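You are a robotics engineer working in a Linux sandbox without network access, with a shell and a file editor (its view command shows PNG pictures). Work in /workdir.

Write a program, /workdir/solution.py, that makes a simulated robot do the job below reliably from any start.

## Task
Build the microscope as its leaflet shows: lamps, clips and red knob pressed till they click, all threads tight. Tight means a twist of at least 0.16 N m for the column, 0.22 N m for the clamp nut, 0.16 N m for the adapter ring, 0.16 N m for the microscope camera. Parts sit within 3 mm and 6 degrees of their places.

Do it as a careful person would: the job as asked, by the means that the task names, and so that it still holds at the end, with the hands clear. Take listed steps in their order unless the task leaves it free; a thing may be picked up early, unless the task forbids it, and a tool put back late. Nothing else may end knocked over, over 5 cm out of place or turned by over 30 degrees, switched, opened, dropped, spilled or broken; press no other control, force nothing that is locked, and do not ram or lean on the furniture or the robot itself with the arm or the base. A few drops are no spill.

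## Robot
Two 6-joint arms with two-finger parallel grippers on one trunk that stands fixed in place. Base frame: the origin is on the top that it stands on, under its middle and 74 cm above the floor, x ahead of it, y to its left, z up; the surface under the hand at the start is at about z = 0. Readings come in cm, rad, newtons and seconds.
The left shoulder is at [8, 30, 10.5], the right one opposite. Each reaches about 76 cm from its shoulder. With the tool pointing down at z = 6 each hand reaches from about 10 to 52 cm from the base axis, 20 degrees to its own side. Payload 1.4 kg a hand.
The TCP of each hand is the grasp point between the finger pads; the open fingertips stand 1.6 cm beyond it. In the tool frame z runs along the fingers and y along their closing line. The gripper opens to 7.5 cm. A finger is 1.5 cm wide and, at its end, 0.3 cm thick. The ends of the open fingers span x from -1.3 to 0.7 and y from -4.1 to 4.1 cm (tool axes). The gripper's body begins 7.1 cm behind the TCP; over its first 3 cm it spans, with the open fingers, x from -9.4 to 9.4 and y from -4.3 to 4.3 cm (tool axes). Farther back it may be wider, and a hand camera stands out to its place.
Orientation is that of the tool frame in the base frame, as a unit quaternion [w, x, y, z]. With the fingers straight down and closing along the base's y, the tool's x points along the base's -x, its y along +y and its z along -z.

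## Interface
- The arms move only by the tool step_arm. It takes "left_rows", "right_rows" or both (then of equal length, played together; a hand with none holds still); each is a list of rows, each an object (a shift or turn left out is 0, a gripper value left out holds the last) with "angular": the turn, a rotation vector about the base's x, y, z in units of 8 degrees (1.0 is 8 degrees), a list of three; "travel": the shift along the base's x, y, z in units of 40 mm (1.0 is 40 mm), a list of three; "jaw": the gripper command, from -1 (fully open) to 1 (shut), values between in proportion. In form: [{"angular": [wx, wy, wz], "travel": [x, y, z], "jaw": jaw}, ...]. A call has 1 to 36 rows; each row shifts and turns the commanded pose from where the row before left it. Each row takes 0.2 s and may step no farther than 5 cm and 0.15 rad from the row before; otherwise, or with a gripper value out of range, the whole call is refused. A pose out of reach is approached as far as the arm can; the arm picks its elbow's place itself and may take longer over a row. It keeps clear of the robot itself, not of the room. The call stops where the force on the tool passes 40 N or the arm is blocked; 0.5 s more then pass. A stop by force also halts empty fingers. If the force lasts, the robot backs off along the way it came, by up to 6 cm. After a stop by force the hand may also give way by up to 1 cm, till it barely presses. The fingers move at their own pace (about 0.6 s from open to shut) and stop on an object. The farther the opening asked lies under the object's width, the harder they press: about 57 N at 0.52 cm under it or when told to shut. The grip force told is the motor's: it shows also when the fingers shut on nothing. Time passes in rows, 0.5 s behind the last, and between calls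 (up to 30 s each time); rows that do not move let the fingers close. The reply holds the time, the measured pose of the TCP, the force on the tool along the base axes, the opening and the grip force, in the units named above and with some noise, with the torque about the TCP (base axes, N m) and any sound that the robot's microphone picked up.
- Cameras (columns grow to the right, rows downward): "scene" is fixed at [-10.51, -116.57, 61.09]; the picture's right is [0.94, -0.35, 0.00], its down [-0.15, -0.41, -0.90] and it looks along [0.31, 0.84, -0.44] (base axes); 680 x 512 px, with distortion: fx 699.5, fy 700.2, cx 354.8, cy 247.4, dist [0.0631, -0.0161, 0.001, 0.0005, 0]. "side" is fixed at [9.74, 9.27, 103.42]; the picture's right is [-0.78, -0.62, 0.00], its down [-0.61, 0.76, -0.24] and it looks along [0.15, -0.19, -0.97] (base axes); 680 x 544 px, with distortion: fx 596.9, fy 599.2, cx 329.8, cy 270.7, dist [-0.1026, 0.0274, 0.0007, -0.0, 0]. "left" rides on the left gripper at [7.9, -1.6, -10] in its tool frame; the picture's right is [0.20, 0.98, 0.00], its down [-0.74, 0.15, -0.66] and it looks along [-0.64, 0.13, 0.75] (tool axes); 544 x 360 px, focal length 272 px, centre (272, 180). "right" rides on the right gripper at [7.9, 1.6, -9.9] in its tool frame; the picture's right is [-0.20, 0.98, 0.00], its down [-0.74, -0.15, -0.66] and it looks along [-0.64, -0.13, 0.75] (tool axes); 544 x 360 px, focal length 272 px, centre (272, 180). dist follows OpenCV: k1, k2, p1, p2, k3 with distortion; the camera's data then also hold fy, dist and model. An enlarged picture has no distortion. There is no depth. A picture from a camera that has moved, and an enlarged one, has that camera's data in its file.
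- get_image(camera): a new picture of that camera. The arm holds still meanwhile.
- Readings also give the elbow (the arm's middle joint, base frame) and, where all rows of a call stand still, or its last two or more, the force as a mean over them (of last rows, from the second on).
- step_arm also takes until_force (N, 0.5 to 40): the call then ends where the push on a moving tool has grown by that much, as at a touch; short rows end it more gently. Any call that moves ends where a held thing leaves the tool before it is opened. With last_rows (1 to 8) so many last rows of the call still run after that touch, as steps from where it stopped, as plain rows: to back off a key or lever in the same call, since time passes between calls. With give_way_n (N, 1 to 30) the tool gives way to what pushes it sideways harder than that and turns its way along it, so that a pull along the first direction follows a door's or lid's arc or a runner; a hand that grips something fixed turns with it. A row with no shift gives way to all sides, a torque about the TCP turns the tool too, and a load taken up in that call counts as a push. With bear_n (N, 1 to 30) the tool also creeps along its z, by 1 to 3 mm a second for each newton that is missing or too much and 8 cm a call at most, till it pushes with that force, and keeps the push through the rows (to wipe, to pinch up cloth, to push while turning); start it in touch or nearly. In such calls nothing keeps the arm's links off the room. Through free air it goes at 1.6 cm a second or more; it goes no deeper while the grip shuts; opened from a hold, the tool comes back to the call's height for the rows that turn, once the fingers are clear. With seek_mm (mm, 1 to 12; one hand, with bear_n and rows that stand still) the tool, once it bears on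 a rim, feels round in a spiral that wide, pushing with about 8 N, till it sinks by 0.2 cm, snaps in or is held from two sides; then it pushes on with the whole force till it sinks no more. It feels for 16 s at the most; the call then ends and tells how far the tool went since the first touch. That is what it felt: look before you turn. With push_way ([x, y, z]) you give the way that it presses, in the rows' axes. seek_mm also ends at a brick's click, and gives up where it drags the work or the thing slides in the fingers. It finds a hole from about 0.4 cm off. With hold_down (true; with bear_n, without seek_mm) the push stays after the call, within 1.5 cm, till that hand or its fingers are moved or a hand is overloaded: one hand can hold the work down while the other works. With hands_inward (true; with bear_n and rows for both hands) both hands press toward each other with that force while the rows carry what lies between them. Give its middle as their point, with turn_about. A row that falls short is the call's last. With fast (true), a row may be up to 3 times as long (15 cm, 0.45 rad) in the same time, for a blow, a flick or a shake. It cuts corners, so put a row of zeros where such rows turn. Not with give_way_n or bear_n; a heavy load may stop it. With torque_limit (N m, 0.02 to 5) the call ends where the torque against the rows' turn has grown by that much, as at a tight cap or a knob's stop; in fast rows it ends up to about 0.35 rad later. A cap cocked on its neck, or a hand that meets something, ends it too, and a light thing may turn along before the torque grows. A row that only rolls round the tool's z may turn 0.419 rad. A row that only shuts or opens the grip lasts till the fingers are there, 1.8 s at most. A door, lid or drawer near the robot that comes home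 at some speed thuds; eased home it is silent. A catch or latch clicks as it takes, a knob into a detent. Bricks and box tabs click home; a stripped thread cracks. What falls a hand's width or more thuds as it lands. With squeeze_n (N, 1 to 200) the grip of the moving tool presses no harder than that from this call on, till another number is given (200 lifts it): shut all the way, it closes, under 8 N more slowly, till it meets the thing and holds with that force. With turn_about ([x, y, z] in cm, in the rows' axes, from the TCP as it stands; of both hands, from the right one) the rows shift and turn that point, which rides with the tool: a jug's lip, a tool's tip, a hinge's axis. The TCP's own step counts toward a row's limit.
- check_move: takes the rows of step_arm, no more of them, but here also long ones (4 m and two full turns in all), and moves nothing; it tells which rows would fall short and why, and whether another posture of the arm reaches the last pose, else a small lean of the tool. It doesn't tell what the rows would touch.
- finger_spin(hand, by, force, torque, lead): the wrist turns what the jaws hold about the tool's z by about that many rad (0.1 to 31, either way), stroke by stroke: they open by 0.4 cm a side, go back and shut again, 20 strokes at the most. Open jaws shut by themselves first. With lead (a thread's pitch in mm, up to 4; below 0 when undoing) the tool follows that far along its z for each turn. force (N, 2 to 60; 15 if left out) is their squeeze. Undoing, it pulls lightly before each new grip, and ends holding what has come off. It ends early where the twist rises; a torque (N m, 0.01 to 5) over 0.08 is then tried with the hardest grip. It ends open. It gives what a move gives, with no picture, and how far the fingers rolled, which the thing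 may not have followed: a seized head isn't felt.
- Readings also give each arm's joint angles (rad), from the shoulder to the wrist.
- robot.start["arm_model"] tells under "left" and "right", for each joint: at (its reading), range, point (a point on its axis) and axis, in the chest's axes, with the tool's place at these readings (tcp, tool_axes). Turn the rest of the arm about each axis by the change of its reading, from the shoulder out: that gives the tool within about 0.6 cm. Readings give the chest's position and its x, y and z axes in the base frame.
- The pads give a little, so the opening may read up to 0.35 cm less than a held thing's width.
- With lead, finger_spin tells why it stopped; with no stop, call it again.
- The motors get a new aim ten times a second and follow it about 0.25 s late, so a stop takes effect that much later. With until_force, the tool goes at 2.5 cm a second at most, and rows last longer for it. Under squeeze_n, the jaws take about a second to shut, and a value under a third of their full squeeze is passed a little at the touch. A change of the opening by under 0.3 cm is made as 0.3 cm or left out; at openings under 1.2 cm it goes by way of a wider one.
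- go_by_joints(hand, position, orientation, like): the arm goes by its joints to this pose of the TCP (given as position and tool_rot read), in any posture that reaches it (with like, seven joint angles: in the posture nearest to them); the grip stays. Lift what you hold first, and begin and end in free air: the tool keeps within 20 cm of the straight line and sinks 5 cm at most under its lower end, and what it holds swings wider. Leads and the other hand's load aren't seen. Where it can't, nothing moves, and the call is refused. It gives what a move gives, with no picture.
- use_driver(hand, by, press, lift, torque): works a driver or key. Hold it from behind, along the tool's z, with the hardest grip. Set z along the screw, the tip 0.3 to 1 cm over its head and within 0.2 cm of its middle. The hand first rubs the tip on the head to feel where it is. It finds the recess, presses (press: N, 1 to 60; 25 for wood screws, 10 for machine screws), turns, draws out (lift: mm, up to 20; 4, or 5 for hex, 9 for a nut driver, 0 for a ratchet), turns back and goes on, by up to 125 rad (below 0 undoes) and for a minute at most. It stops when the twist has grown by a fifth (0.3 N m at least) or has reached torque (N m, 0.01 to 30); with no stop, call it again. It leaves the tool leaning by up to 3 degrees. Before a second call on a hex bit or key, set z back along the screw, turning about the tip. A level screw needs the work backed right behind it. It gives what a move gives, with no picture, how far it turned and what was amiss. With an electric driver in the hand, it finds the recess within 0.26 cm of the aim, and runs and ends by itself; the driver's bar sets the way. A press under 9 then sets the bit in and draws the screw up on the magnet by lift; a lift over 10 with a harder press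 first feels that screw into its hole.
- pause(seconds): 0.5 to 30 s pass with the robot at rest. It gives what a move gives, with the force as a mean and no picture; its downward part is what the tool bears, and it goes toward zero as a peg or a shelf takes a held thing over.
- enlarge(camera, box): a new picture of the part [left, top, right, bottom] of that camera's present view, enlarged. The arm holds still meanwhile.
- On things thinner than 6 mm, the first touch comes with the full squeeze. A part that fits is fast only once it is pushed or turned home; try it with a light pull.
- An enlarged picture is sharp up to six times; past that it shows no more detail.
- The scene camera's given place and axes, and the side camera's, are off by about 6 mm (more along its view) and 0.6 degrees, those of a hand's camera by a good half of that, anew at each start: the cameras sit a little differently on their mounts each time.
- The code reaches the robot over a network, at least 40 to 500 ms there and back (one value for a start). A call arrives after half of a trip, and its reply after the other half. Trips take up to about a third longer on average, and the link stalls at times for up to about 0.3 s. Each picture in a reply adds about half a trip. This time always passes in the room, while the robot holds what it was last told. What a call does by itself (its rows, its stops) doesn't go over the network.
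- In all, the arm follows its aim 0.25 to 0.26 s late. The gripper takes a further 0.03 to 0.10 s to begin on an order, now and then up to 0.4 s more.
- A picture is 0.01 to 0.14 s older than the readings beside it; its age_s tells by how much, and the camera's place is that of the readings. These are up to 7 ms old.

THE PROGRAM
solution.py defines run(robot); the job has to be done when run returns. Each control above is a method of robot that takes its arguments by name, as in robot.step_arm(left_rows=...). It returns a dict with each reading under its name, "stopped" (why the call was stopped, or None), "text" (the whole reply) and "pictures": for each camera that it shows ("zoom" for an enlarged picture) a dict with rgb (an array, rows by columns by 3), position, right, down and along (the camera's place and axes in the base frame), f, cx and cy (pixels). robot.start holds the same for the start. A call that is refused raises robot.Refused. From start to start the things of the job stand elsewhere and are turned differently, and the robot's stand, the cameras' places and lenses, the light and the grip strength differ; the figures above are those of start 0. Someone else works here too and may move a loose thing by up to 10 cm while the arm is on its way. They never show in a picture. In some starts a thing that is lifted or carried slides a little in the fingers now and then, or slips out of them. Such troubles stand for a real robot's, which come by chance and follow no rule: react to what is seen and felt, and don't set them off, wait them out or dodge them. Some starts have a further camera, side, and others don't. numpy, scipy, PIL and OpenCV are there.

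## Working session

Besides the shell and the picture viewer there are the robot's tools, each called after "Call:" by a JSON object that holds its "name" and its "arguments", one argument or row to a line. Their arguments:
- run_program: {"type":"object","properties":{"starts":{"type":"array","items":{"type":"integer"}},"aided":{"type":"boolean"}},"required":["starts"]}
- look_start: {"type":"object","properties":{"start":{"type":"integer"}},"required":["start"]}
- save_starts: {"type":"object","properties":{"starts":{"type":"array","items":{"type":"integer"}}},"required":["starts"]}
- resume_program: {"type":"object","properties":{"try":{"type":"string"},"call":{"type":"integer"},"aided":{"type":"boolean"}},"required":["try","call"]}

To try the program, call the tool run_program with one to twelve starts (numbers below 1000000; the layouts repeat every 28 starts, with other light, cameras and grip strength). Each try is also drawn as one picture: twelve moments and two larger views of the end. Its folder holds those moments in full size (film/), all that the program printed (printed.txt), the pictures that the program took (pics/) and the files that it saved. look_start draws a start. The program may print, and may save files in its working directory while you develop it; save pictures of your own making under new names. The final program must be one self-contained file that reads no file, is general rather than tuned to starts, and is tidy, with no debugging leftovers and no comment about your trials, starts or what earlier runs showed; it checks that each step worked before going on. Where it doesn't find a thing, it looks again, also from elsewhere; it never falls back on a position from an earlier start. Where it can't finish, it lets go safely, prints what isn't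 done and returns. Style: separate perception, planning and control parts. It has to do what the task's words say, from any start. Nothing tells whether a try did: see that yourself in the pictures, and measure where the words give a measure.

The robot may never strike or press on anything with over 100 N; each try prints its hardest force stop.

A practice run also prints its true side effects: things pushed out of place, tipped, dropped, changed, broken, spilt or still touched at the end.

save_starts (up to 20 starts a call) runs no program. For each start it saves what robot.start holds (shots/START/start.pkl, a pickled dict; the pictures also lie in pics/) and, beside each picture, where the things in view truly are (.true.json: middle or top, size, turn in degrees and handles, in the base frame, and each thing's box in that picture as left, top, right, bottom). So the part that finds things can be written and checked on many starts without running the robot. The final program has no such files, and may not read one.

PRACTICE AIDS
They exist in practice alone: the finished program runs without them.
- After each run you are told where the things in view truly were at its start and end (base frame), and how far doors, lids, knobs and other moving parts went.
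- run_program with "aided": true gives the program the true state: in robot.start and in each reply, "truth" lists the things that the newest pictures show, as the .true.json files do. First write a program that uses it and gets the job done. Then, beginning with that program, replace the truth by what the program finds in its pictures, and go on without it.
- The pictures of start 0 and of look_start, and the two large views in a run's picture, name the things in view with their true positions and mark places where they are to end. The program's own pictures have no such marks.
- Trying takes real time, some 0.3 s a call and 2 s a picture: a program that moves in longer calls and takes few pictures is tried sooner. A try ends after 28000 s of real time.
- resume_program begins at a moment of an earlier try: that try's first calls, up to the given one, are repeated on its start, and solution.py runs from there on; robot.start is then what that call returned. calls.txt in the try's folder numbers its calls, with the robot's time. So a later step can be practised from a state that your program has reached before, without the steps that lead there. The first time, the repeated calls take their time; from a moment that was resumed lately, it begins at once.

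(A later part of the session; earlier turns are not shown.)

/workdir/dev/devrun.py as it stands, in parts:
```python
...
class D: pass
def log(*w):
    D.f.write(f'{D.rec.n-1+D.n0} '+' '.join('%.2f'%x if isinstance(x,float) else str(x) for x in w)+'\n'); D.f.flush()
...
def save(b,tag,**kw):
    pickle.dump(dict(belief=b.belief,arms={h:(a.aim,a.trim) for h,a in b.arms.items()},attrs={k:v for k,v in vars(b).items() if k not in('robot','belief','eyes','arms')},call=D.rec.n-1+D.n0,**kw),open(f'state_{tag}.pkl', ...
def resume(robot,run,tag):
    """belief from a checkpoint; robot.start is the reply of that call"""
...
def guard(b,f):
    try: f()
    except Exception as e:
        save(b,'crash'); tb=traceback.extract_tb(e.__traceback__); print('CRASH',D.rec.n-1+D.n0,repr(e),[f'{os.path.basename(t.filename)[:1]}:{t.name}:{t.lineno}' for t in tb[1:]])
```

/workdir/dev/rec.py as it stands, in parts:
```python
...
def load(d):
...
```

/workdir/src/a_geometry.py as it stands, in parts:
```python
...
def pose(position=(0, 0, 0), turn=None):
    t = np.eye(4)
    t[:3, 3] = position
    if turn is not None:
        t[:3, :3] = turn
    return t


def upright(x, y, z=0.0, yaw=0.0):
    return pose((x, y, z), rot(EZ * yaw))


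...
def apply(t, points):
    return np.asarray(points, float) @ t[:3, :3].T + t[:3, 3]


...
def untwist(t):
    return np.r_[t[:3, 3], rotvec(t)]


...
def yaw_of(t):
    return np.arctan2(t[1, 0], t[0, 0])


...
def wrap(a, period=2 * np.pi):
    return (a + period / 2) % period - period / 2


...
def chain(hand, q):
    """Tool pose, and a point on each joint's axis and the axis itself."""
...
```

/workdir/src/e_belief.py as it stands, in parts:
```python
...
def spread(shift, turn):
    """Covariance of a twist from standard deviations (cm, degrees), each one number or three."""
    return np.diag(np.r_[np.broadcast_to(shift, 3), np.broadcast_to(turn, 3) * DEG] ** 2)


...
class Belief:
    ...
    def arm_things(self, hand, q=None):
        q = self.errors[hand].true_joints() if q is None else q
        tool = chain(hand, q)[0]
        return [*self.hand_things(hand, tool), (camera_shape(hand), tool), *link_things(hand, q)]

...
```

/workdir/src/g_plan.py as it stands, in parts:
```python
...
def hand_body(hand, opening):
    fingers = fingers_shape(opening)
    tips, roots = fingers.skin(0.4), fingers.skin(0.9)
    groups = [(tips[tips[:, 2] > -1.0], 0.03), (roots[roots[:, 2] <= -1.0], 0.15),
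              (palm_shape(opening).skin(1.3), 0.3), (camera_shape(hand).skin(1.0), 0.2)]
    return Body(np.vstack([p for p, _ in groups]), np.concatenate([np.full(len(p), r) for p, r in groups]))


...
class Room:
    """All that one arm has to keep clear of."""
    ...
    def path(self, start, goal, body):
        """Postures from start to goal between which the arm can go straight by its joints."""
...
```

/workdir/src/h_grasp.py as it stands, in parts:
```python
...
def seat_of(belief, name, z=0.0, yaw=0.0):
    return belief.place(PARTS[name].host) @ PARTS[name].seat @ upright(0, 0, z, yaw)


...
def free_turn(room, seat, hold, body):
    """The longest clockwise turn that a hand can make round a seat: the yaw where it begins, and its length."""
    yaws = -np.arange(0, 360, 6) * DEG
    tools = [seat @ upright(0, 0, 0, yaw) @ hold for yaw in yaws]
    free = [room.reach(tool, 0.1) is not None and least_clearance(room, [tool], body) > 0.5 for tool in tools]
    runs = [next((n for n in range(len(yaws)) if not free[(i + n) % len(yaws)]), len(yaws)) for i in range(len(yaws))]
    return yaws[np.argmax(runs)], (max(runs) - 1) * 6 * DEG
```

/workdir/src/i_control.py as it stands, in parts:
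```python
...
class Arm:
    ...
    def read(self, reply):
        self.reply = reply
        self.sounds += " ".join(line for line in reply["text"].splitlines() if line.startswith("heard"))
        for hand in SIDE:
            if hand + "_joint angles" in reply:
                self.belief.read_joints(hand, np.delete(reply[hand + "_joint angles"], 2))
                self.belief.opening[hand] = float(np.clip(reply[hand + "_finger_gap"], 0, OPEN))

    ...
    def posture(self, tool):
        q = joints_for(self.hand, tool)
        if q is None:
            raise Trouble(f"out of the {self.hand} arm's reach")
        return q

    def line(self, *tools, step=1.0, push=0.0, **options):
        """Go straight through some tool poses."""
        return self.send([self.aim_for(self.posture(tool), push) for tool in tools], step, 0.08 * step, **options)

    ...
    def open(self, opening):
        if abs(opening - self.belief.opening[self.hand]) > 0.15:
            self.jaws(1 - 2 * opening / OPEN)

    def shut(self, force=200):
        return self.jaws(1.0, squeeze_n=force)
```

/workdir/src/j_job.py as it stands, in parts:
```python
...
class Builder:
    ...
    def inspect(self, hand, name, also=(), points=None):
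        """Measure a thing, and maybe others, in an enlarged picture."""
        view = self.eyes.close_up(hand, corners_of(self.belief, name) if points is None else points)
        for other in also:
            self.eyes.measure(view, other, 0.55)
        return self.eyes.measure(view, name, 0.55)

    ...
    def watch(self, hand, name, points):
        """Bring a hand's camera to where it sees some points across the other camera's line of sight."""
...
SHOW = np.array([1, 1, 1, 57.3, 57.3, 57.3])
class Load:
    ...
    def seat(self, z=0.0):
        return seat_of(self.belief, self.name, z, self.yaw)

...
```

```bash
cd /workdir && cat src/j_job.py dev/devrun.py dev/lg.py dev/ov.py dev/off.py dev/txt.py dev/rec.py
```

```text
from i_control import *

# =====================================================================================
# The job.
# =====================================================================================

UNSURVEYED = [(Shape(box((11, 50), (-55, 36), (0, 9.7), BLACK), box((31, 50), (-43, -22), (9, 21), BLACK)), np.eye(4))]
SURVEY = (("left", (33, -9), 1.0), ("left", (38, 12), 1.0), ("left", (20, 8), 1.0), ("left", (22, 26), 1.0),
          ("left", (30, -8), 0.6), ("right", (33, -13), 1.0), ("right", (32, -27), 1.0), ("right", (34, -42), 1.0))


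def log(*words):
    pass


def rest_pose(hand):
    return pose(arm_foot(hand) + (19, 5 * SIDE[hand], 21), tool_turn(15 * DEG * SIDE[hand], 24 * DEG))


def corners_of(belief, name):
    skin = shape_of(name).skin(1.0)
    return apply(belief.place(name), skin[thinned(len(skin), 60)])


class Builder:
    def __init__(self, robot, belief=None):
        self.robot, self.belief = robot, belief or Belief()
        self.eyes = Eyes(robot, self.belief)
        self.arms = {hand: Arm(robot, self.belief, hand) for hand in SIDE}
        self.swept = []

    def room(self, hand, extra=(), **options):
        unseen = [] if all(self.belief.knows(name) for name in ON_TABLE) else UNSURVEYED
        return Room(self.belief, hand, extra=[*unseen, *extra], **options)

    def rise(self, arm):
        """Up from the start pose, straight at first, leaning out as the wrist needs it."""
        tool = arm.tool
        across = np.cross(EZ, unit((tool[:3, 3] - arm_foot(arm.hand)) * (1, 1, 0)))
        stages = [(tool[2, 3] + 2.5, 3), (18, 13)] + [(25.5, 29)] * (arm.hand == "right")
        raised = [(shifted(tool, EZ * (z - tool[2, 3])), lean) for z, lean in stages]
        arm.line(*[turned(t, -across * lean * DEG, t[:3, 3]) for t, lean in raised], step=1.5)

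    def park(self, hand):
        self.arms[hand].go(joints_for(hand, rest_pose(hand)), self.room(hand))

    def go(self, hand, q, later=(), opening=None):
        """Move one arm, and first the other one out of its way, also for the tool poses that come later."""
        arm = self.arms[hand]
        if opening is not None:
            arm.open(opening)
        body = self.room(hand).body()
        stops = [q] + [joints_for(hand, tool) for tool in later]
        crowded, alone = self.room(hand), self.room(hand, other_arm=False)
        if any(crowded.clearance(s, body) < alone.clearance(s, body) or self.arms_apart(hand, s) < 3 for s in stops):
            self.park(OTHER[hand])
        try:
            arm.go(q, self.room(hand))
        except Trouble:
            self.park(OTHER[hand])
            arm.go(q, self.room(hand))

    def arms_apart(self, hand, q):
        points = apply(chain(hand, q)[0], hand_body(hand, OPEN).points)
        return min(shape.distance(place, points, 5.0) for shape, place in self.belief.arm_things(OTHER[hand]))

    def look_round(self, hand, sure=0.62):
        view = self.eyes.picture(hand)
        self.eyes.measure_fingers(view)
        self.eyes.measure_all(view)
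        for name in ON_TABLE:
            if not self.belief.knows(name) and (name == "base" or self.belief.knows("base")):
                if self.eyes.search(view, name, sure=sure - 0.15 * (name == "tray")) and name == "tray":
                    self.eyes.measure_all(view)

    def survey(self):
        for arm in self.arms.values():
            self.rise(arm)
        for hand, spot, steepness in SURVEY:
            self.go(hand, viewpoint(self.room(hand), [(*spot, 0)], 30, lambda way: 4 * abs(steepness - way[2])))
            self.look_round(hand)
        for attempt in range(3):
            for name in ON_TABLE:
                if not self.belief.knows(name) and name in self.eyes.hints:
                    spot = self.eyes.hints.pop(name)[1]
                    hand = "left" if spot[1] > -5 else "right"
                    log("hint", name, spot)
                    self.go(hand, viewpoint(self.room(hand), [spot], 20 + shape_of(name).reach,
                                            lambda way: 4 * abs(1 - 0.15 * attempt - way[2])))
                    self.look_round(hand, 0.55)

    def inspect(self, hand, name, also=(), points=None):
        """Measure a thing, and maybe others, in an enlarged picture."""
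        view = self.eyes.close_up(hand, corners_of(self.belief, name) if points is None else points)
        for other in also:
            self.eyes.measure(view, other, 0.55)
        return self.eyes.measure(view, name, 0.55)

    def take(self, name, choices):
        belief, part = self.belief, PARTS[name]
        for taking in choices[:25]:
            hand, grip, tool = taking.hand, taking.grip, belief.place(name) @ taking.hold
            hover = way_out(self.room(hand, other_arm=False), tool, hand_body(hand, round(grip.opening, 1)))
            if hover is not None:
                break
        else:
            raise Trouble(f"no way to take the {name}")
        arm = self.arms[hand]
        log("TAKE", name, hand, taking.lean / DEG, taking.heading / DEG, grip.tip, grip.at, taking.cost)
        self.go(hand, joints_for(hand, hover), [tool], grip.opening)
        offset = hover[:3, 3] - tool[:3, 3]
        if belief.parent[name]:
            belief.loosen(belief.parent[name], in_plane(belief.place(belief.parent[name]), 0.3, 1.5))
        belief.loosen(name, in_plane(belief.place(name), 0.15, 0 if part.any_yaw else 4))
        self.eyes.measure_all(self.eyes.picture(hand))
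        if not self.inspect(hand, name).sound:
            raise Trouble(f"{name} is not where it was")
        arm.line(shifted(belief.place(name) @ taking.hold, 0.5 * offset))
        self.inspect(hand, name)
        arm.settle(belief.place(name) @ taking.hold, 0.12, 3)
        log("at grasp", untwist(inv(belief.place(name) @ taking.hold) @ arm.tool))
        width = arm.shut()
        log("width", width, grip.width)
        belief.hang(name, hand + " fingers")
        local = belief.local[name]
        middle = apply(local, (*grip.at, grip.tip + 0.5))
        belief.put(name, shifted(local, -EY * middle[1]), spread(0.12, (2.5, 2.5, 0 if part.any_yaw else 5)), hand + " fingers")
        arm.line(shifted(arm.tool, EZ * (part.lift + 2.0)), step=0.6)
        self.inspect(hand, name)
        log("in hand", untwist(taking.hold @ belief.local[name]) * SHOW, "force", arm.force)
        return taking

    def watch(self, hand, name, points):
        """Bring a hand's camera to where it sees some points across the other camera's line of sight."""
        belief = self.belief
        first = unit(belief.place(OTHER[hand] + " eye")[:3, 3] - np.mean(points, axis=0))
        things = belief.things([name]) + belief.arm_things(OTHER[hand])
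        room = self.room(hand, swept=self.swept, apart=4.0)
        q = viewpoint(room, points, 20, lambda way: 3 * abs(way @ first) ** 2 + 2 * abs(way[2] - 0.4), things)
        if effort(q, self.arms[hand].joints) > 3:
            self.arms[hand].go(q, self.room(hand))

    def check(self, load, hands=tuple(SIDE)):
        """Measure a held part against what it goes onto."""
        belief = self.belief
        fixed = [name for name in belief.names() if belief.root(name) == "base"]
        points = np.vstack([corners_of(belief, load.name), load.seat(load.part.depth - 1)[:3, 3]])
        return [self.inspect(hand, load.name, fixed, points).sound for hand in hands]

    def bring(self, name, taking):
        belief, hand, part = self.belief, taking.hand, PARTS[name]
        arm, load = self.arms[hand], Load(belief, name, hand, taking.grip)
        putting = puttings(self.room(hand, other_arm=False), name, taking.grip, load.hold)[0]
        load.yaw, load.slide = putting.yaw, putting.slide
        stops = [load.tool(z) for z in np.linspace(part.depth + 1.2, load.slide, 4)]
        self.go(hand, arm.posture(stops[0]), stops[1:])
        stops += [shifted(stops[-1], -5 * EZ)] * (part.joint == "click")
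        self.swept = [thing for tool in stops for thing in belief.arm_things(hand, arm.posture(tool))]
        belief.loosen(name, spread(0.08, 1.5))
        belief.loosen("base", in_plane(belief.place("base"), 0.1, 0.4))
        self.eyes.measure_all(self.eyes.picture(hand))
        self.check(load, [hand])
        log("own", load.miss() * SHOW)
        self.watch(OTHER[hand], name, apply(load.seat(part.depth), shape_of(name).skin(1.0)[::7]))
        self.eyes.measure_all(self.eyes.picture(OTHER[hand]))
        self.check(load, [OTHER[hand]])
        log("both", load.miss() * SHOW)
        return load

    def align(self, load):
        arm, height = self.arms[load.hand], load.part.depth + 0.45
        arm.line(load.tool(height))
        for _ in range(3):
            self.check(load)
            for _ in range(3):
                if np.hypot(*load.miss()[:2]) > 0.08 or np.linalg.norm(load.miss()[3:]) > 0.8 * DEG:
                    arm.correct(load.tool(height))
            log("aligned", load.miss() * SHOW)
            if np.hypot(*load.miss()[:2]) < 0.12:
                break

    def enter(self, load, down_to, enough):
        """Lower a held part onto its seat until its height over it is down to enough."""
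        arm = self.arms[load.hand]
        for attempt in range(4):
            self.align(load)
            arm.line(load.tool(max(down_to, load.part.depth - 0.8)), step=0.25)
            log("lowered", load.miss() * SHOW, arm.force)
            if load.miss()[2] > max(enough, load.part.depth - 0.5):
                arm.line(load.tool(max(down_to, load.part.depth - 0.8)), step=0.5, push=4, rest=3)
                log("nudged", load.miss() * SHOW, arm.force)
            if load.miss()[2] < max(enough, load.part.depth - 0.5):
                return
        raise Trouble(f"the {load.name} doesn't go in")

    def press(self, load):
        arm = self.arms[load.hand]
        self.enter(load, 0.1, 0.4)
        self.check(load)
        log("before press", load.miss() * SHOW)
        q, arm.sounds, last = arm.posture(turned(arm.tool, -EZ * load.miss()[5], load.seat()[:3, 3])), "", 0
        for push in (10, 15, 20, 24, 28):
            stopped, last = arm.bear(q, last, push), push
            log("push", push, arm.force, load.miss() * SHOW, arm.sounds, stopped)
            if stopped or "snap" in arm.sounds:
                break
        arm.send([arm.aim_for(q)], step=1.0, rest=2)

    def set_down(self, load):
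        arm, part = self.arms[load.hand], load.part
        self.enter(load, load.slide, load.slide + 0.2)
        arm.line(*[load.tool(z) for z in np.linspace(load.miss()[2], load.slide, 6)[1:]], step=0.5, rest=2)
        log("down", load.slide, load.miss() * SHOW, arm.force)
        if not part.any_yaw:
            self.check(load)
            arm.correct(load.tool(load.slide))
            log("down", load.miss() * SHOW, arm.force)

    def let_go(self, load):
        belief, name, arm = self.belief, load.name, self.arms[load.hand]
        yaw = 0 if load.part.any_yaw else load.miss()[5]
        arm.open(load.grip.ajar)
        log("opened", arm.sounds)
        belief.put(name, load.part.seat @ upright(0, 0, 0, yaw),
                   spread((0.1, 0.1, 0.25), (1, 1, 0 if load.part.any_yaw else 3)), load.part.host)
        room = self.room(load.hand)
        arm.line(way_out(room, arm.tool, room.body()))
        self.swept = []
        fixed = [other for other in belief.names() if belief.root(other) == "base" and other != name]
        for hand in SIDE:
            self.inspect(hand, name, fixed)
        miss = untwist(inv(load.part.seat) @ belief.local[name])
        log("END", name, miss * SHOW)
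        belief.put(name, load.part.seat @ upright(0, 0, 0, 0 if load.part.any_yaw else miss[5]),
                   spread(0.03, (0.15, 0.15, 0 if load.part.any_yaw else 0.7)), load.part.host)


SHOW = np.array([1, 1, 1, 57.3, 57.3, 57.3])


class Load:
    """A part in a hand, on its way to its seat."""

    def __init__(self, belief, name, hand, grip):
        self.belief, self.name, self.hand, self.grip, self.part = belief, name, hand, grip, PARTS[name]
        self.yaw = self.slide = 0.0

    @property
    def hold(self):
        return inv(self.belief.place(self.name)) @ self.belief.place(self.hand)

    def seat(self, z=0.0):
        return seat_of(self.belief, self.name, z, self.yaw)

    def tool(self, z=0.0):
        return self.seat(z) @ self.hold

    def miss(self):
        return untwist(inv(self.seat()) @ self.belief.place(self.name))
"""dev only: logging, overlays, checkpoints"""
import sys,os,time,pickle,traceback; sys.path[:0]=['/workdir/dev','/workdir/src']
from rec import Rec
import j_job, f_find
from j_job import *
np.set_printoptions(suppress=True,precision=2,linewidth=200)
class D: pass
def log(*w):
    D.f.write(f'{D.rec.n-1+D.n0} '+' '.join('%.2f'%x if isinstance(x,float) else str(x) for x in w)+'\n'); D.f.flush()
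def overlay(eyes,view,name,fit):
    view.dev=getattr(view,'dev',[]); sh=shape_of(name)
    o=Outline(view,sh,fit.place,eyes.belief.things([name]),300) if fit.count else None
    if o is not None and len(o.points):
        px=view.project(apply(fit.place,o.points)); D.rec.note(n=view.n,name=name,camera=view.camera,place=fit.place,share=fit.share,tools={h:(eyes.belief.place(h+" fingers"),eyes.belief.opening[h]) for h in SIDE},px=px.astype(np.float32),ok=np.abs(o.match(px,2*fit.tolerance))<fit.tolerance)
def start(robot,n0=0):
    D.rec=Rec(robot); D.f=open('log.txt','w'); D.line=''; D.n0=n0
    for m in list(sys.modules.values()):
        if getattr(m,'__file__',None) and '/workdir/src/' in m.__file__: m.log=log
    om,ov=Eyes.measure,Eyes.view
    def view(s,*a):
        v=ov(s,*a); v.n=D.rec.n-1; return v
    def measure(s,v,name,*a,**k):
        f=om(s,v,name,*a,**k)
        if f.count: log('   fit',v.hand[0],name,f.count,'%.2f/%.1f'%(f.share,f.surprise),'' if f.sound else 'BAD'); overlay(s,v,name,f)
        return f
    Eyes.view,Eyes.measure=view,measure
    return D.rec
def save(b,tag,**kw):
    pickle.dump(dict(belief=b.belief,arms={h:(a.aim,a.trim) for h,a in b.arms.items()},attrs={k:v for k,v in vars(b).items() if k not in('robot','belief','eyes','arms')},call=D.rec.n-1+D.n0,**kw),open(f'state_{tag}.pkl','wb')); log('SAVED',tag)
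def resume(robot,run,tag):
    """belief from a checkpoint; robot.start is the reply of that call"""
    import glob
    d=sorted(glob.glob('/workdir/runs/'+run+'*'))[-1]
    S=pickle.load(open(f'{d}/state_{tag}.pkl','rb')); open('n0','w').write(str(S['call']))
    robot=start(robot,S['call']); b=Builder(robot,S['belief'])
    for k,v in S.get('attrs',{}).items(): setattr(b,k,v)
    for h,(aim,trim) in S.get('arms',{}).items(): b.arms[h].aim,b.arms[h].trim=aim,trim
    return robot,b,b.belief,S
def heard(r): return [l for l in r['text'].split('\n') if not l.startswith(('left_','right_','time','chest','left joints','right joints','stops so'))]
def guard(b,f):
    try: f()
    except Exception as e:
        save(b,'crash'); tb=traceback.extract_tb(e.__traceback__); print('CRASH',D.rec.n-1+D.n0,repr(e),[f'{os.path.basename(t.filename)[:1]}:{t.name}:{t.lineno}' for t in tb[1:]])
"""python dev/lg.py RUN [from to] [-a]: log with fits folded (only doubtful ones unless -a)"""
import sys,glob,re
d=sorted(glob.glob('/workdir/runs/'+sys.argv[1]+'*'))[-1]; A=[a for a in sys.argv[2:] if a[0]!='-']
a,b=(int(A[0]),int(A[1])) if A else (0,1e9); buf=''
for l in open(d+'/log.txt'):
    w=l.split()
    if not w[0].isdigit() or not a<=int(w[0])<=b: continue
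    if w[1]=='fit':
        if '-a' in sys.argv or 'BAD' in l and '-q' not in sys.argv: buf+=' | '+w[0]+' '.join(w[2:]).replace('BAD','X')
    else:
        if buf: print('  ',buf[:400]); buf=''
        print(re.sub(r'(?<![\d.])(-?)0\.',r'\1.',' '.join(w))[:260])
if buf: print('  ',buf[:400])
"""python dev/ov.py RUN n n n : pictures with fit overlays -> v/a.png"""
import sys,glob; sys.path[:0]=['/workdir/dev','/workdir']
from rec import *
from mont import mont
d=sorted(glob.glob('/workdir/runs/'+sys.argv[1]+'*'))[-1]; L=load(d); n0=int(open(d+'/log.txt').readline().split()[0]) if 0 else 0
import os
if os.path.exists(d+'/n0'): n0=int(open(d+'/n0').read())
ims=[]; labs=[]; plain='-p' in sys.argv
for n in [int(a)-n0 for a in sys.argv[2:] if a[0]!='-']:
    im=cv2.imread(glob.glob(f'{d}/im/{n:04d}_*')[0]); im=(255*(im/255.)**.85).astype(np.uint8)
    for e in L:
        if e[1]=='note' and e[2].get('n')==n and not plain:
            for p,ok in zip(e[2]['px'],e[2]['ok']): cv2.circle(im,tuple((p*16).round().astype(int).tolist()),10,(0,255,0) if ok else (255,0,255),-1,cv2.LINE_AA,4)
    ims.append(im); labs.append(str(n+n0))
cv2.imwrite('/workdir/v/a.png',mont(ims,min(3,len(ims)) if len(ims)!=4 else 2,1,labs))
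"""offline: checkpoint belief + recorded pictures"""
from show import *
import os
def state(run,tag):
    d=sorted(glob.glob('/workdir/runs/'+run+'*'))[-1]; S=pickle.load(open(f'{d}/state_{tag}.pkl','rb')); n0=int(open(d+'/n0').read()) if os.path.exists(d+'/n0') else 0
    L={e[0]+n0:e for e in load(d) if e[1]!='note'}; ey=Eyes(None,S['belief'])
    def view(n):
        e=L[n]; return ey.view(pic(list(e[3]['pictures'].values())[0]),e[2]['camera'])
    return S['belief'],ey,view,L
"""python dev/txt.py RUN [from to]: one line per call"""
import sys,glob,os; sys.path[:0]=['/workdir/dev']
from rec import *
d=sorted(glob.glob('/workdir/runs/'+sys.argv[1]+'*'))[-1]; L=load(d)
n0=int(open(d+'/n0').read()) if os.path.exists(d+'/n0') else 0
a,b=(int(sys.argv[2]),int(sys.argv[3])) if len(sys.argv)>3 else (0,1e9)
for n,name,kw,r in L:
    if name in('note','start','get_image','enlarge') or not a<=n+n0<=b: continue
    hs=[h for h in('left','right') if h+'_rows' in kw] or [kw.get('hand','right')]
    extra=[l for l in r['text'].split('\n') if not l.startswith(('left_','right_','time','chest'))]
    o={k:v for k,v in kw.items() if not k.endswith('rows')}
    if len(sys.argv)<=3 and not extra and not r['stopped']: continue
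    h=hs[0]
    print(n+n0,name if name!='step_arm' else '',h[0],len(kw.get(h+'_rows',[])),o or '',r['time'],'p',r[h+'_position'],'F',r[h+'_ft_force'],'T',r[h+'_ft_torque'],'g',r[h+'_finger_gap'],r['stopped'] or '',extra or '')
"""dev only: record every call"""
import pickle, time, numpy as np, cv2, os
class Rec:
    def __init__(s, robot):
        s._r=robot; s.start=robot.start; s.Refused=robot.Refused; s.f=open('rec.pkl','wb'); s.n=0
        os.makedirs('im',exist_ok=True); s._save('start',{},robot.start)
    def _save(s,name,kw,r):
        d=dict(r); d['pictures']={}
        for c,p in r.get('pictures',{}).items():
            p=dict(p); fn=f'im/{s.n:04d}_{c}.jpg'; cv2.imwrite(fn,p.pop('rgb')[:,:,::-1],[cv2.IMWRITE_JPEG_QUALITY,98,cv2.IMWRITE_JPEG_SAMPLING_FACTOR,cv2.IMWRITE_JPEG_SAMPLING_FACTOR_444]); p['file']=fn; d['pictures'][c]=p
        pickle.dump((s.n,name,kw,d),s.f); s.f.flush(); s.n+=1
    def note(s,**kw):
        pickle.dump((s.n,'note',kw,{}),s.f); s.f.flush()
    def __getattr__(s,name):
        f=getattr(s._r,name)
        def g(**kw):
            r=f(**kw); s._save(name,kw,r); return r
        return g
def load(d):
    out=[]
    with open(d+'/rec.pkl','rb') as f:
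        while True:
            try: e=pickle.load(f)
            except EOFError: break
            for p in e[3].get('pictures',{}).values(): p['file']=d+'/'+p['file']
            out.append(e)
    return out
def pic(p):
    p=dict(p); p['rgb']=cv2.imread(p['file'])[:,:,::-1].copy(); return p
```

```bash
cd /workdir && ls runs/019_start0 runs/018_start0 && python dev/lg.py 018 | tail -20; python dev/lg.py 019 | tail; python dev/txt.py 019 276 400 | cut -c1-330 | tail -12
```

```text
runs/018_start0:
calls.txt
film
film.png
im
log.txt
n0
printed.txt
rec.pkl
solution.py

runs/019_start0:
calls.txt
film
film.png
im
log.txt
n0
pics
printed.txt
rec.pkl
solution.py
state_tight.pkl
277 .00 96.00 108.00
278 rest (np.float64(.001242399874647266), np.float64(.5209829594299329), np.float64(-.062156119442514216)) [.49 .32 4.16]
288 stroke 0 0/.54/.05 -0/.44/.10 0/.55/.13 0/.54/.08 0/.46/.02 0/.51/.03 -0/.55/.04 0/.47/.07 -0/.54/-.03 [.2 .7 2.2] None
301 stroke 1 0/.56/.04 -0/.47/.02 0/.51/.01 0/.58/.08 0/.55/.07 0/.49/.11 0/.52/.04 -0/.49/.09 0/.62/.05 [2.5 1. 1.1] None
314 stroke 2 0/.61/.03 -0/.69/.08 0/.67/.10 0/.70/.05 0/.65/.05 0/.60/.05 0/.63/.08 0/.67/.07 0/.68/.03 [4.8 3.8 6. ] None
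327 stroke 3 -0/.62/.01 0/.62/.05 0/.63/-.01 0/.61/.02 0/.72/.06 0/.64/.09 0/.71/-.02 0/.61/.07 0/.70/-.01 [ .3 -.1 1.4] None
340 stroke 4 0/.68/.02 0/.63/.01 -0/.66/.07 0/.69/.06 0/.60/.07 1/.68/.08 0/.62/.05 0/.59/.06 0/.64/.10 [-6.9 -5.6 -.5] None
353 stroke 5 -0/.72/.10 -0/.76/.02 0/.70/.08 0/.66/.06 0/.71/-.01 0/.75/.06 0/.80/-.04 0/.70/.04 0/.67/.05 [-2.3 -2.2 -.2] None
366 stroke 6 0/.44/.10 0/.53/.09 0/.55/.09 -0/.44/.02 1/.55/.05 1/.47/.08 1/.50/.01 0/.46/.09 -0/.55/.06 [-3.6 -3.8 .7] None
379 stroke 7 0/.73/.02 0/.68/.09 0/.75/.04 1/.66/.10 0/.73/.03 0/.61/.00 0/.68/.03 0/.69/-.02 0/.62/.02 [-1.3 -2. .4] None
392 stroke 8 0/.76/.04 0/.73/.08 1/.76/.05 0/.79/.03 1/.76/.03 1/.69/.07 0/.78/.05 1/.75/.02 0/.74/.09 [-3. -3.1 -.9] None
276 .00 96.00 108.00
279 stroke 0 76.61 [.54 .01] [.4 .5 .3] stopped in row 28 (right hand): the torque grew by the amount asked; the commanded pose is now the measured one ['stopped in row 28 (right hand): the torque grew by the amount asked; the commanded pose is now the measure
279 SAVED tight
282 [ . -. .61 -.02 -.13 -. ]
277  l 4  376.4 p [45.09, 11.49, 10.49] F [0.5, 0.4, 0.1] T [-0.07, 0.02, -0.01] g 3.1  ["left joints allow a turn about the tool's z of: [0.698, -3.491]"]
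278  r 23  381.6 p [45.53, -6.56, 17.27] F [-5.4, -1.2, -3.6] T [0.06, 0.0, -0.3] g 1.9  ["right joints allow a turn about the tool's z of: [0.524, -1.047]"]
279  r 36 {'torque_limit': 0.25} 389.6 p [45.31, -6.64, 16.88] F [0.4, 0.5, 0.3] T [0.31, -0.21, 0.01] g 1.9 stopped in row 28 (right hand): the torque grew by the amount asked; the commanded pose is now the measured one ["right joints allow a turn about the tool's z of: [1.745, -2.443]", 'stopped in row 28 (right hand): the tor
280  r 1  390.4 p [45.24, -6.64, 16.86] F [3.9, 0.5, 1.5] T [-0.04, 0.32, 0.02] g 1.92  ["right joints allow a turn about the tool's z of: [1.745, -2.443]"]
281  r 1  391.2 p [45.23, -6.63, 16.84] F [0.1, 0.4, 0.4] T [0.03, -0.02, 0.01] g 3.0  ["right joints allow a turn about the tool's z of: [1.745, -2.443]"]
```

View /workdir/start0/pics/000_side.png

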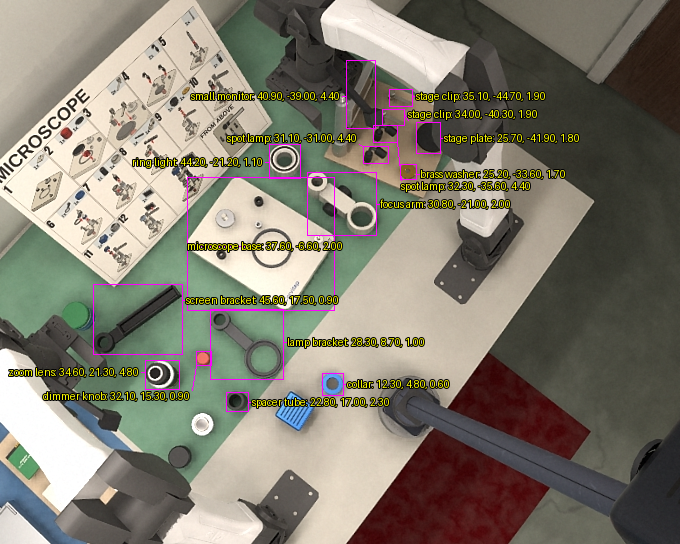

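```bash
cd /workdir && cat > solution.py <<'EOF'
import sys; sys.path.insert(0,'/workdir/dev')
from devrun import *
def run(robot):
    robot,b,B,S=resume(robot,'017','column'); load=S['load']; load.belief=B; h=load.hand; a=b.arms[h]; name=load.name
    def main():
        hold=load.grip.tool(S['t'].heading,S['t'].lean); y0,L=free_turn(Room(B,h,[name],other_arm=False),seat_of(B,name),hold,hand_body(h,3.0)); y0=load.yaw+wrap(y0-load.yaw); log(load.yaw/DEG,y0/DEG,L/DEG)
        tool=lambda y,z: seat_of(B,name,z,y)@hold
        foot=apply(seat_of(B,name),[(x,y,z) for x in(-1.5,1.5) for y in(-1.5,1.5) for z in(-.5,5.5)])
        b.swept=[t for y in np.linspace(y0,y0-L,7) for t in B.arm_things(h,a.posture(tool(y,0)))]
        b.watch('left',name,foot)
        def st():
            T=inv(seat_of(B,name))@a.tool@inv(hold); M=np.array(a.reply[h+'_ft_torque'])+np.cross(a.tool[:3,3]-seat_of(B,name)[:3,3],a.force)/100
            return np.array([yaw_of(T),T[2,3],M[2]])
        a.trim[:]=0
        a.line(*[tool(y,.5) for y in np.linspace(load.yaw,y0,12)],step=1.5)
        for k in range(16):
            z=st()[1]
            s=a.line(*[tool(y,z) for y in np.linspace(y0,y0-L,19)],push=3,step=1.0,torque_limit=.6); r=st()
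            log('stroke',k,(y0-r[0])/DEG,r[1:],a.force,s and s[:60],a.sounds)
            if s:
                save(b,'tight',load=load,hold=hold,y0=y0,L=L)
            a.line(tool(r[0],z)); a.open(3.0)
            B.put(name,load.part.seat@upright(0,0,.3),spread((.05,.05,.25),(.5,.5,0)),'base'); b.inspect('left',name,['base'],foot); log(untwist(inv(load.part.seat)@B.local[name])*SHOW)
            if s: break
            a.line(*[tool(yy,0.2) for yy in np.linspace(r[0],y0,12)],step=1.8); a.shut()
    guard(b,main)
EOF
```

```text
(no output)
```

Call:
{"name": "resume_program", "arguments": {
  "try": "017_start0",
  "call": 276
}}

```text
start 0: the program ran to its end; ended at 675 s after 114 calls; force stops 0; side effects: scope column is still touched; picture: runs/020_start0/film.png
truly, at the start (base frame, cm): microscope base middle [37.6, -6.6, 2.0], turned -84.0 degrees; stage plate middle [25.7, -41.9, 1.8], turned -75.0 degrees; collar middle [12.3, 4.8, 0.6], turned -98.0 degrees; lamp bracket middle [28.3, 8.7, 1.0], turned -92.0 degrees; ring light middle [44.2, -21.2, 1.1], turned -75.0 degrees; spacer tube middle [22.8, 17.0, 2.3], turned -99.0 degrees; focus arm middle [30.8, -21.0, 2.0], turned -89.0 degrees; screen bracket middle [45.6, 17.5, 0.9], turned -104.0 degrees; brass washer middle [25.2, -33.6, 1.7], turned -75.0 degrees; zoom lens middle [34.6, 21.3, 4.8], turned -89.0 degrees; small monitor middle [40.9, -39.0, 4.4], turned -75.0 degrees; stage clip middle [34.0, -40.3, 1.9], turned -75.0 degrees; spot lamp middle [31.1, -31.0, 4.4], turned -75.0 degrees; stage clip middle [35.1, -44.7, 1.9], turned -75.0 degrees; spot lamp middle [32.3, -35.6, 4.4], turned -75.0 degrees; dimmer knob middle [32.1, 15.3, 0.9], turned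 -65.0 degrees
truly, at the end (base frame, cm): microscope base middle [37.6, -6.6, 2.0], turned -84.0 degrees; stage plate middle [35.2, -6.8, 2.3], turned 49.0 degrees; collar middle [12.3, 4.8, 0.6], turned -98.0 degrees; lamp bracket middle [28.3, 8.7, 1.0], turned -92.0 degrees; ring light middle [44.2, -21.2, 1.1], turned -75.0 degrees; spacer tube middle [22.8, 17.0, 2.3], turned -99.0 degrees; focus arm middle [30.8, -21.0, 2.0], turned -89.0 degrees; screen bracket middle [45.6, 17.5, 0.9], turned -104.0 degrees; brass washer middle [25.0, -33.7, 1.7], turned -75.0 degrees; zoom lens middle [34.6, 21.3, 4.8], turned -89.0 degrees; small monitor middle [40.8, -38.9, 4.4], turned -75.0 degrees; stage clip middle [37.3, -4.4, 3.1], turned -84.0 degrees; spot lamp middle [39.9, -0.5, 5.7], turned -85.0 degrees; stage clip middle [37.8, -8.8, 3.2], turned -84.0 degrees; spot lamp middle [41.2, -11.9, 5.6], turned -89.0 degrees; dimmer knob middle [29.7, -13.2, 3.2], turned 9.0 degrees
```

```bash
cd /workdir && python dev/lg.py 020
```

```text
276 .00 96.00 108.00
280 stroke 0 108.55 [ .53 -.01] [-2.5 -1.6 1.6] None
283 [-. -. .6 -.06 -.27 -. ]
287 stroke 1 108.45 [.26 .04] [-3.6 -6.4 -.5] None
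290 [ .02 .02 .56 -.01 .13 -. ]
294 stroke 2 108.50 [.3 .06] [-4.9 -4.9 -.5] None
297 [ .02 -. .47 .02 .18 . ]
301 stroke 3 108.26 [-.18 .01] [-.4 -2.3 .7] None
304 [ .01 -.02 .47 -.01 -.03 -. ]
308 stroke 4 108.45 [.13 .06] [-4.7 -5.9 -1.1] None
311 [ .02 -.02 .44 -.04 . . ]
315 stroke 5 108.20 [.07 .03] [-1. -2.4 .8] None
318 [ .03 -.02 .39 -.04 .23 . ]
322 stroke 6 108.29 [.03 .07] [-.2 -2.4 1.6] None
325 [ .03 -.02 .38 -.07 -.07 -. ]
329 stroke 7 107.92 [.13 .01] [-.5 -1.8 3.2] None
332 [.01 .01 .26 .03 .15 . ]
336 stroke 8 108.35 [-.05 .03] [4.5 3.7 6.1] None
339 [.01 .01 .23 .04 .02 . ]
343 stroke 9 108.34 [-.31 .07] [-2.8 -3.9 1.2] None
346 [-. .01 .18 .08 .09 . ]
350 stroke 10 108.41 [-.15 .04] [-4.1 -4.2 -.3] None
353 [. . .13 .16 .18 . ]
357 stroke 11 108.15 [-.13 .07] [-4.1 -3.5 .5] None
360 [-. -. .03 .15 .04 . ]
364 stroke 12 107.42 [-.16 .26] [-1.8 -4. 1.3] None
367 [-. -. .03 .1 -.2 -. ]
371 stroke 13 107.66 [-.21 .27] [-3.7 -5.8 .8] None
374 [-.02 -. .04 .08 -.19 -. ]
378 stroke 14 107.88 [-.56 .24] [-3.8 -5.4 -.2] None
381 [-. . .03 .11 -.02 -. ]
385 stroke 15 107.78 [-.5 .24] [-3.3 -5. .6] None
388 [-.02 -.01 -.01 . -. . ]
```

```bash
cd /workdir && python - <<'EOF'
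import sys; sys.path[:0]=['dev']
from rec import *
L=load('runs/020_start0')
for n,name,kw,r in L:
    if name=='step_arm' and len(kw.get('right_rows',[]))>10 and 'torque_limit' in kw:
        print(n+276,r['time'],r['right_finger_gap'],r['right_finger_force'],r['right_ft_force'],r['right_ft_torque'],r['right_joint angles'],r['right_position'])
print(r['text'] if r else '')
e=[e for e in L if e[0]==364-276 and e[1]!='note'][0]; print(e[3]['text'])
EOF
```

```text
279 392.7 1.92 57.0 [-5.2, -5.9, -1.3] [0.3, -0.41, 0.06] [0.641, 0.625, 0.0, 0.838, 1.377, 2.039, 0.834] [45.13, -6.54, 17.0]
286 411.4 1.9 57.1 [-4.7, -5.4, -0.1] [0.25, -0.27, 0.08] [0.642, 0.628, 0.0, 0.841, 1.37, 2.054, 0.841] [45.36, -6.64, 16.83]
293 430.2 1.9 56.9 [-1.6, -3.5, 1.2] [0.04, -0.2, 0.05] [0.642, 0.623, 0.0, 0.852, 1.363, 2.053, 0.84] [45.31, -6.63, 16.84]
300 449.9 1.9 56.9 [-0.6, -1.8, 0.5] [0.02, -0.04, 0.05] [0.644, 0.606, 0.0, 0.899, 1.328, 2.059, 0.841] [45.33, -6.64, 16.38]
307 468.0 1.9 57.6 [0.1, -1.6, 2.2] [0.02, -0.01, 0.04] [0.641, 0.613, 0.0, 0.874, 1.344, 2.051, 0.834] [45.32, -6.62, 16.72]
314 486.4 1.9 56.6 [-1.6, -2.7, 1.9] [0.06, 0.15, 0.01] [0.644, 0.607, 0.0, 0.887, 1.339, 2.056, 0.841] [45.3, -6.62, 16.66]
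321 504.5 1.9 57.6 [-0.9, -2.9, 2.3] [-0.01, 0.18, 0.06] [0.642, 0.599, 0.0, 0.906, 1.323, 2.053, 0.833] [45.26, -6.62, 16.56]
328 522.9 1.92 57.3 [-4.6, -5.4, 0.8] [0.11, -0.24, 0.06] [0.644, 0.602, 0.0, 0.899, 1.326, 2.059, 0.834] [45.3, -6.62, 16.62]
335 541.5 1.9 56.7 [-1.7, -3.1, 2.6] [0.15, 0.13, 0.07] [0.646, 0.6, 0.0, 0.906, 1.325, 2.056, 0.838] [45.2, -6.59, 16.5]
342 560.4 1.9 57.3 [-1.6, -1.7, 2.9] [0.08, 0.05, 0.06] [0.646, 0.592, 0.0, 0.93, 1.306, 2.054, 0.836] [45.17, -6.58, 16.26]
349 578.4 1.9 57.0 [-3.9, -5.2, -0.1] [-0.06, 0.06, 0.08] [0.646, 0.592, 0.0, 0.927, 1.306, 2.061, 0.833] [45.29, -6.62, 16.36]
356 596.5 1.9 57.1 [-0.2, -3.0, 1.6] [0.05, -0.01, 0.06] [0.646, 0.597, 0.0, 0.911, 1.323, 2.058, 0.845] [45.16, -6.59, 16.42]
363 614.0 1.92 56.7 [-2.0, -2.5, 3.1] [0.05, -0.07, 0.18] [0.646, 0.579, 0.0, 0.946, 1.292, 2.056, 0.824] [45.13, -6.57, 16.36]
370 631.2 1.92 57.9 [0.1, -1.7, 2.6] [-0.05, 0.05, 0.25] [0.644, 0.581, 0.0, 0.944, 1.286, 2.058, 0.82] [45.34, -6.65, 16.36]
377 648.5 1.92 56.9 [3.4, 1.3, 6.5] [-0.06, 0.01, 0.25] [0.644, 0.569, 0.0, 0.981, 1.255, 2.059, 0.812] [45.4, -6.67, 15.99]
384 665.7 1.92 57.2 [-1.3, -2.0, 2.6] [-0.02, 0.0, 0.25] [0.644, 0.572, 0.0, 0.972, 1.265, 2.059, 0.817] [45.33, -6.65, 16.04]
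time: 675.4
left_position: [45.12, 11.61, 10.21]
left_tool_rot: [0.357, 0.613, 0.603, -0.365]
left_ft_force: [0.4, -0.2, -0.2]
left_mean force: [0.06, -0.11, -0.15]
left_ft_torque: [-0.01, 0.05, -0.02]
left_finger_gap: 3.1
left_finger_force: 0.0
left_joint angles: [0.148, 0.447, 0.0, 1.567, 0.895, 0.515, -1.302]
left_elbow: [19.21, 28.0, 34.28]
right_position: [45.43, -6.8, 16.46]
right_tool_rot: [0.202, -0.643, 0.71, 0.205]
right_ft_force: [1.0, -0.3, 0.5]
right_mean force: [0.17, 0.11, 0.32]
right_ft_torque: [-0.12, 0.42, 0.14]
right_finger_gap: 1.92
right_finger_force: 56.7
right_joint angles: [0.422, 0.611, 0.0, 0.888, 1.356, 1.054, -0.976]
right_elbow: [21.59, -22.99, 32.1]
right joints allow a turn about the tool's z of: [3.142, -1.047]
chest position: [0.01, 0.0, 10.52]
chest axes: [[1.0, 0.0, 0.0], [0.0, 1.0, 0.0], [0.0, 0.0, 1.0]]
time: 615.0
left_position: [45.12, 11.6, 10.22]
left_tool_rot: [0.357, 0.613, 0.603, -0.365]
left_ft_force: [-0.1, 0.8, -0.7]
left_ft_torque: [0.01, -0.03, 0.0]
left_finger_gap: 3.1
left_finger_force: 0.2
left_joint angles: [0.148, 0.445, 0.0, 1.567, 0.895, 0.515, -1.302]
left_elbow: [19.21, 28.0, 34.28]
right_position: [45.16, -6.57, 16.46]
right_tool_rot: [0.27, 0.173, 0.943, -0.089]
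right_ft_force: [-1.8, -4.0, 1.3]
right_ft_torque: [0.06, -0.01, 0.25]
right_finger_gap: 1.92
right_finger_force: 57.2
right_joint angles: [0.654, 0.651, 0.0, 0.82, 1.412, 2.093, 0.946]
right_elbow: [20.3, -19.12, 31.51]
right joints allow a turn about the tool's z of: [1.047, -3.142]
chest position: [0.01, 0.0, 10.52]
chest axes: [[1.0, 0.0, 0.0], [0.0, 1.0, 0.0], [0.0, 0.0, 1.0]]
```

View /workdir/runs/020_start0/film.png

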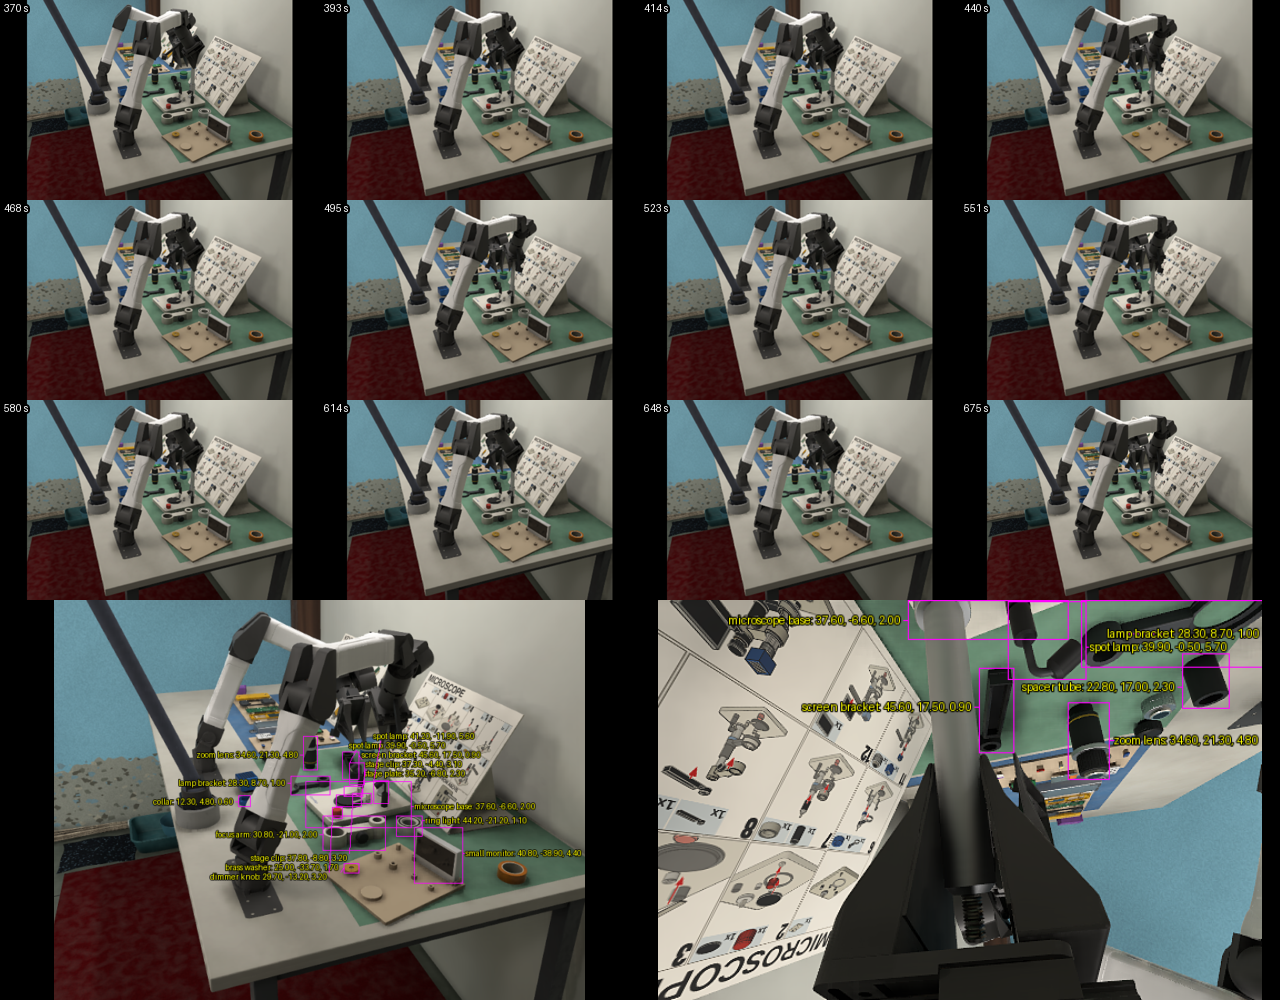

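```bash
cd /workdir && tail -3 runs/020_start0/calls.txt | cut -c1-200 && cat >> dev/devrun.py <<'EOF'
def replay_aims(b,run,call):
    """bring the arms' aims from the checkpoint that `run` began with up to its call `call`"""
    import glob; from rec import load
    d=sorted(glob.glob('/workdir/runs/'+run+'*'))[-1]; n0=int(open(d+'/n0').read()); open('n0','w').write(str(call)); D.n0=call
    for n,name,kw,r in load(d):
        if name!='step_arm' or n+n0>call: continue
        for h,a in b.arms.items():
            for w in kw.get(h+'_rows',[]): a.aim=pose(a.aim[:3,3]+4*np.array(w.get('travel',[0,0,0])),rot(np.array(w.get('angular',[0,0,0]))*8*DEG)@a.aim[:3,:3])
            if r['stopped'] and h+'_rows' in kw: a.aim=chain(h,np.delete(r[h+'_joint angles'],2))[0]
EOF
cat > solution.py <<'EOF'
import sys; sys.path.insert(0,'/workdir/dev')
from devrun import *
def run(robot):
    robot,b,B,S=resume(robot,'017','column'); load=S['load']; load.belief=B; h=load.hand; a=b.arms[h]; name=load.name
    replay_aims(b,'020',362)
    def main():
        hold=load.grip.tool(S['t'].heading,S['t'].lean); y0,L=96*DEG,108*DEG
        B.put(name,load.part.seat,spread((.05,.05,.25),(.5,.5,0)),'base')
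        tool=lambda y,z: seat_of(B,name,z,y)@hold
        def st():
            T=inv(seat_of(B,name))@a.tool@inv(hold); M=np.array(a.reply[h+'_ft_torque'])+np.cross(a.tool[:3,3]-seat_of(B,name)[:3,3],a.force)/100
            return np.array([yaw_of(T),T[2,3],M[2]])
        a.trim[:]=0; z=st()[1]; out=[]
        for y in np.linspace(y0,y0-L,28)[1:]:
            a.line(tool(y,z),push=1,step=1.0); r=st(); out.append('%.1f/%.2f'%((r[0]-y)/DEG,r[2]))
        log(*out[:14]); log(*out[14:])
        for lim in (.15,.2,.3,.4,.5):
            a.line(tool(st()[0],z)); a.open(3.0); a.line(*[tool(yy,0.0) for yy in np.linspace(st()[0],y0,12)],step=1.8); a.shut(); z=st()[1]
            s=a.line(*[tool(y,z) for y in np.linspace(y0,y0-L,19)],push=1,step=1.0,torque_limit=lim); r=st()
            log('lim',lim,(y0-r[0])/DEG,r[1:],a.force,s and s[:60],a.sounds)
        a.line(tool(st()[0],z)); a.open(3.0); a.line(*[tool(yy,0.0) for yy in np.linspace(st()[0],y0,12)],step=1.8); a.shut(); z=st()[1]
        for y1,y2 in ((y0,y0-L/2),(y0-L/2,y0-L)):
            a.line(*[tool(y,z) for y in np.linspace(y1,y2,9)],push=1,step=1.0); out=[st()[2]]
            for k in range(4): a.read(robot.pause(seconds=.5)); out.append(st()[2])
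            log('decay',np.array(out))
    guard(b,main)
EOF
```

```text
388 669.0 s enlarge
389 674.4 s step_arm
390 675.4 s step_arm
```

Call:
{"name": "resume_program", "arguments": {
  "try": "020_start0",
  "call": 362
}}

```text
start 0: the program ran to its end; ended at 737 s after 68 calls; force stops 0; side effects: scope column is still touched; picture: runs/021_start0/film.png
truly, at the start (base frame, cm): microscope base middle [37.6, -6.6, 2.0], turned -84.0 degrees; stage plate middle [25.7, -41.9, 1.8], turned -75.0 degrees; collar middle [12.3, 4.8, 0.6], turned -98.0 degrees; lamp bracket middle [28.3, 8.7, 1.0], turned -92.0 degrees; ring light middle [44.2, -21.2, 1.1], turned -75.0 degrees; spacer tube middle [22.8, 17.0, 2.3], turned -99.0 degrees; focus arm middle [30.8, -21.0, 2.0], turned -89.0 degrees; screen bracket middle [45.6, 17.5, 0.9], turned -104.0 degrees; brass washer middle [25.2, -33.6, 1.7], turned -75.0 degrees; zoom lens middle [34.6, 21.3, 4.8], turned -89.0 degrees; small monitor middle [40.9, -39.0, 4.4], turned -75.0 degrees; stage clip middle [34.0, -40.3, 1.9], turned -75.0 degrees; spot lamp middle [31.1, -31.0, 4.4], turned -75.0 degrees; stage clip middle [35.1, -44.7, 1.9], turned -75.0 degrees; spot lamp middle [32.3, -35.6, 4.4], turned -75.0 degrees; dimmer knob middle [32.1, 15.3, 0.9], turned -65.0 degrees
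truly, at the end (base frame, cm): microscope base middle [37.6, -6.6, 2.0], turned -84.0 degrees; stage plate middle [35.2, -6.8, 2.3], turned 49.0 degrees; collar middle [12.3, 4.8, 0.6], turned -98.0 degrees; lamp bracket middle [28.3, 8.7, 1.0], turned -92.0 degrees; ring light middle [44.2, -21.2, 1.1], turned -75.0 degrees; spacer tube middle [22.8, 17.0, 2.3], turned -99.0 degrees; focus arm middle [30.8, -21.0, 2.0], turned -89.0 degrees; screen bracket middle [45.6, 17.5, 0.9], turned -104.0 degrees; brass washer middle [25.0, -33.7, 1.7], turned -75.0 degrees; zoom lens middle [34.6, 21.3, 4.8], turned -89.0 degrees; small monitor middle [40.8, -38.9, 4.4], turned -75.0 degrees; stage clip middle [37.3, -4.4, 3.1], turned -84.0 degrees; spot lamp middle [39.9, -0.5, 5.7], turned -85.0 degrees; stage clip middle [37.8, -8.8, 3.2], turned -84.0 degrees; spot lamp middle [41.2, -11.9, 5.6], turned -89.0 degrees; dimmer knob middle [29.7, -13.2, 3.2], turned 9.0 degrees
```

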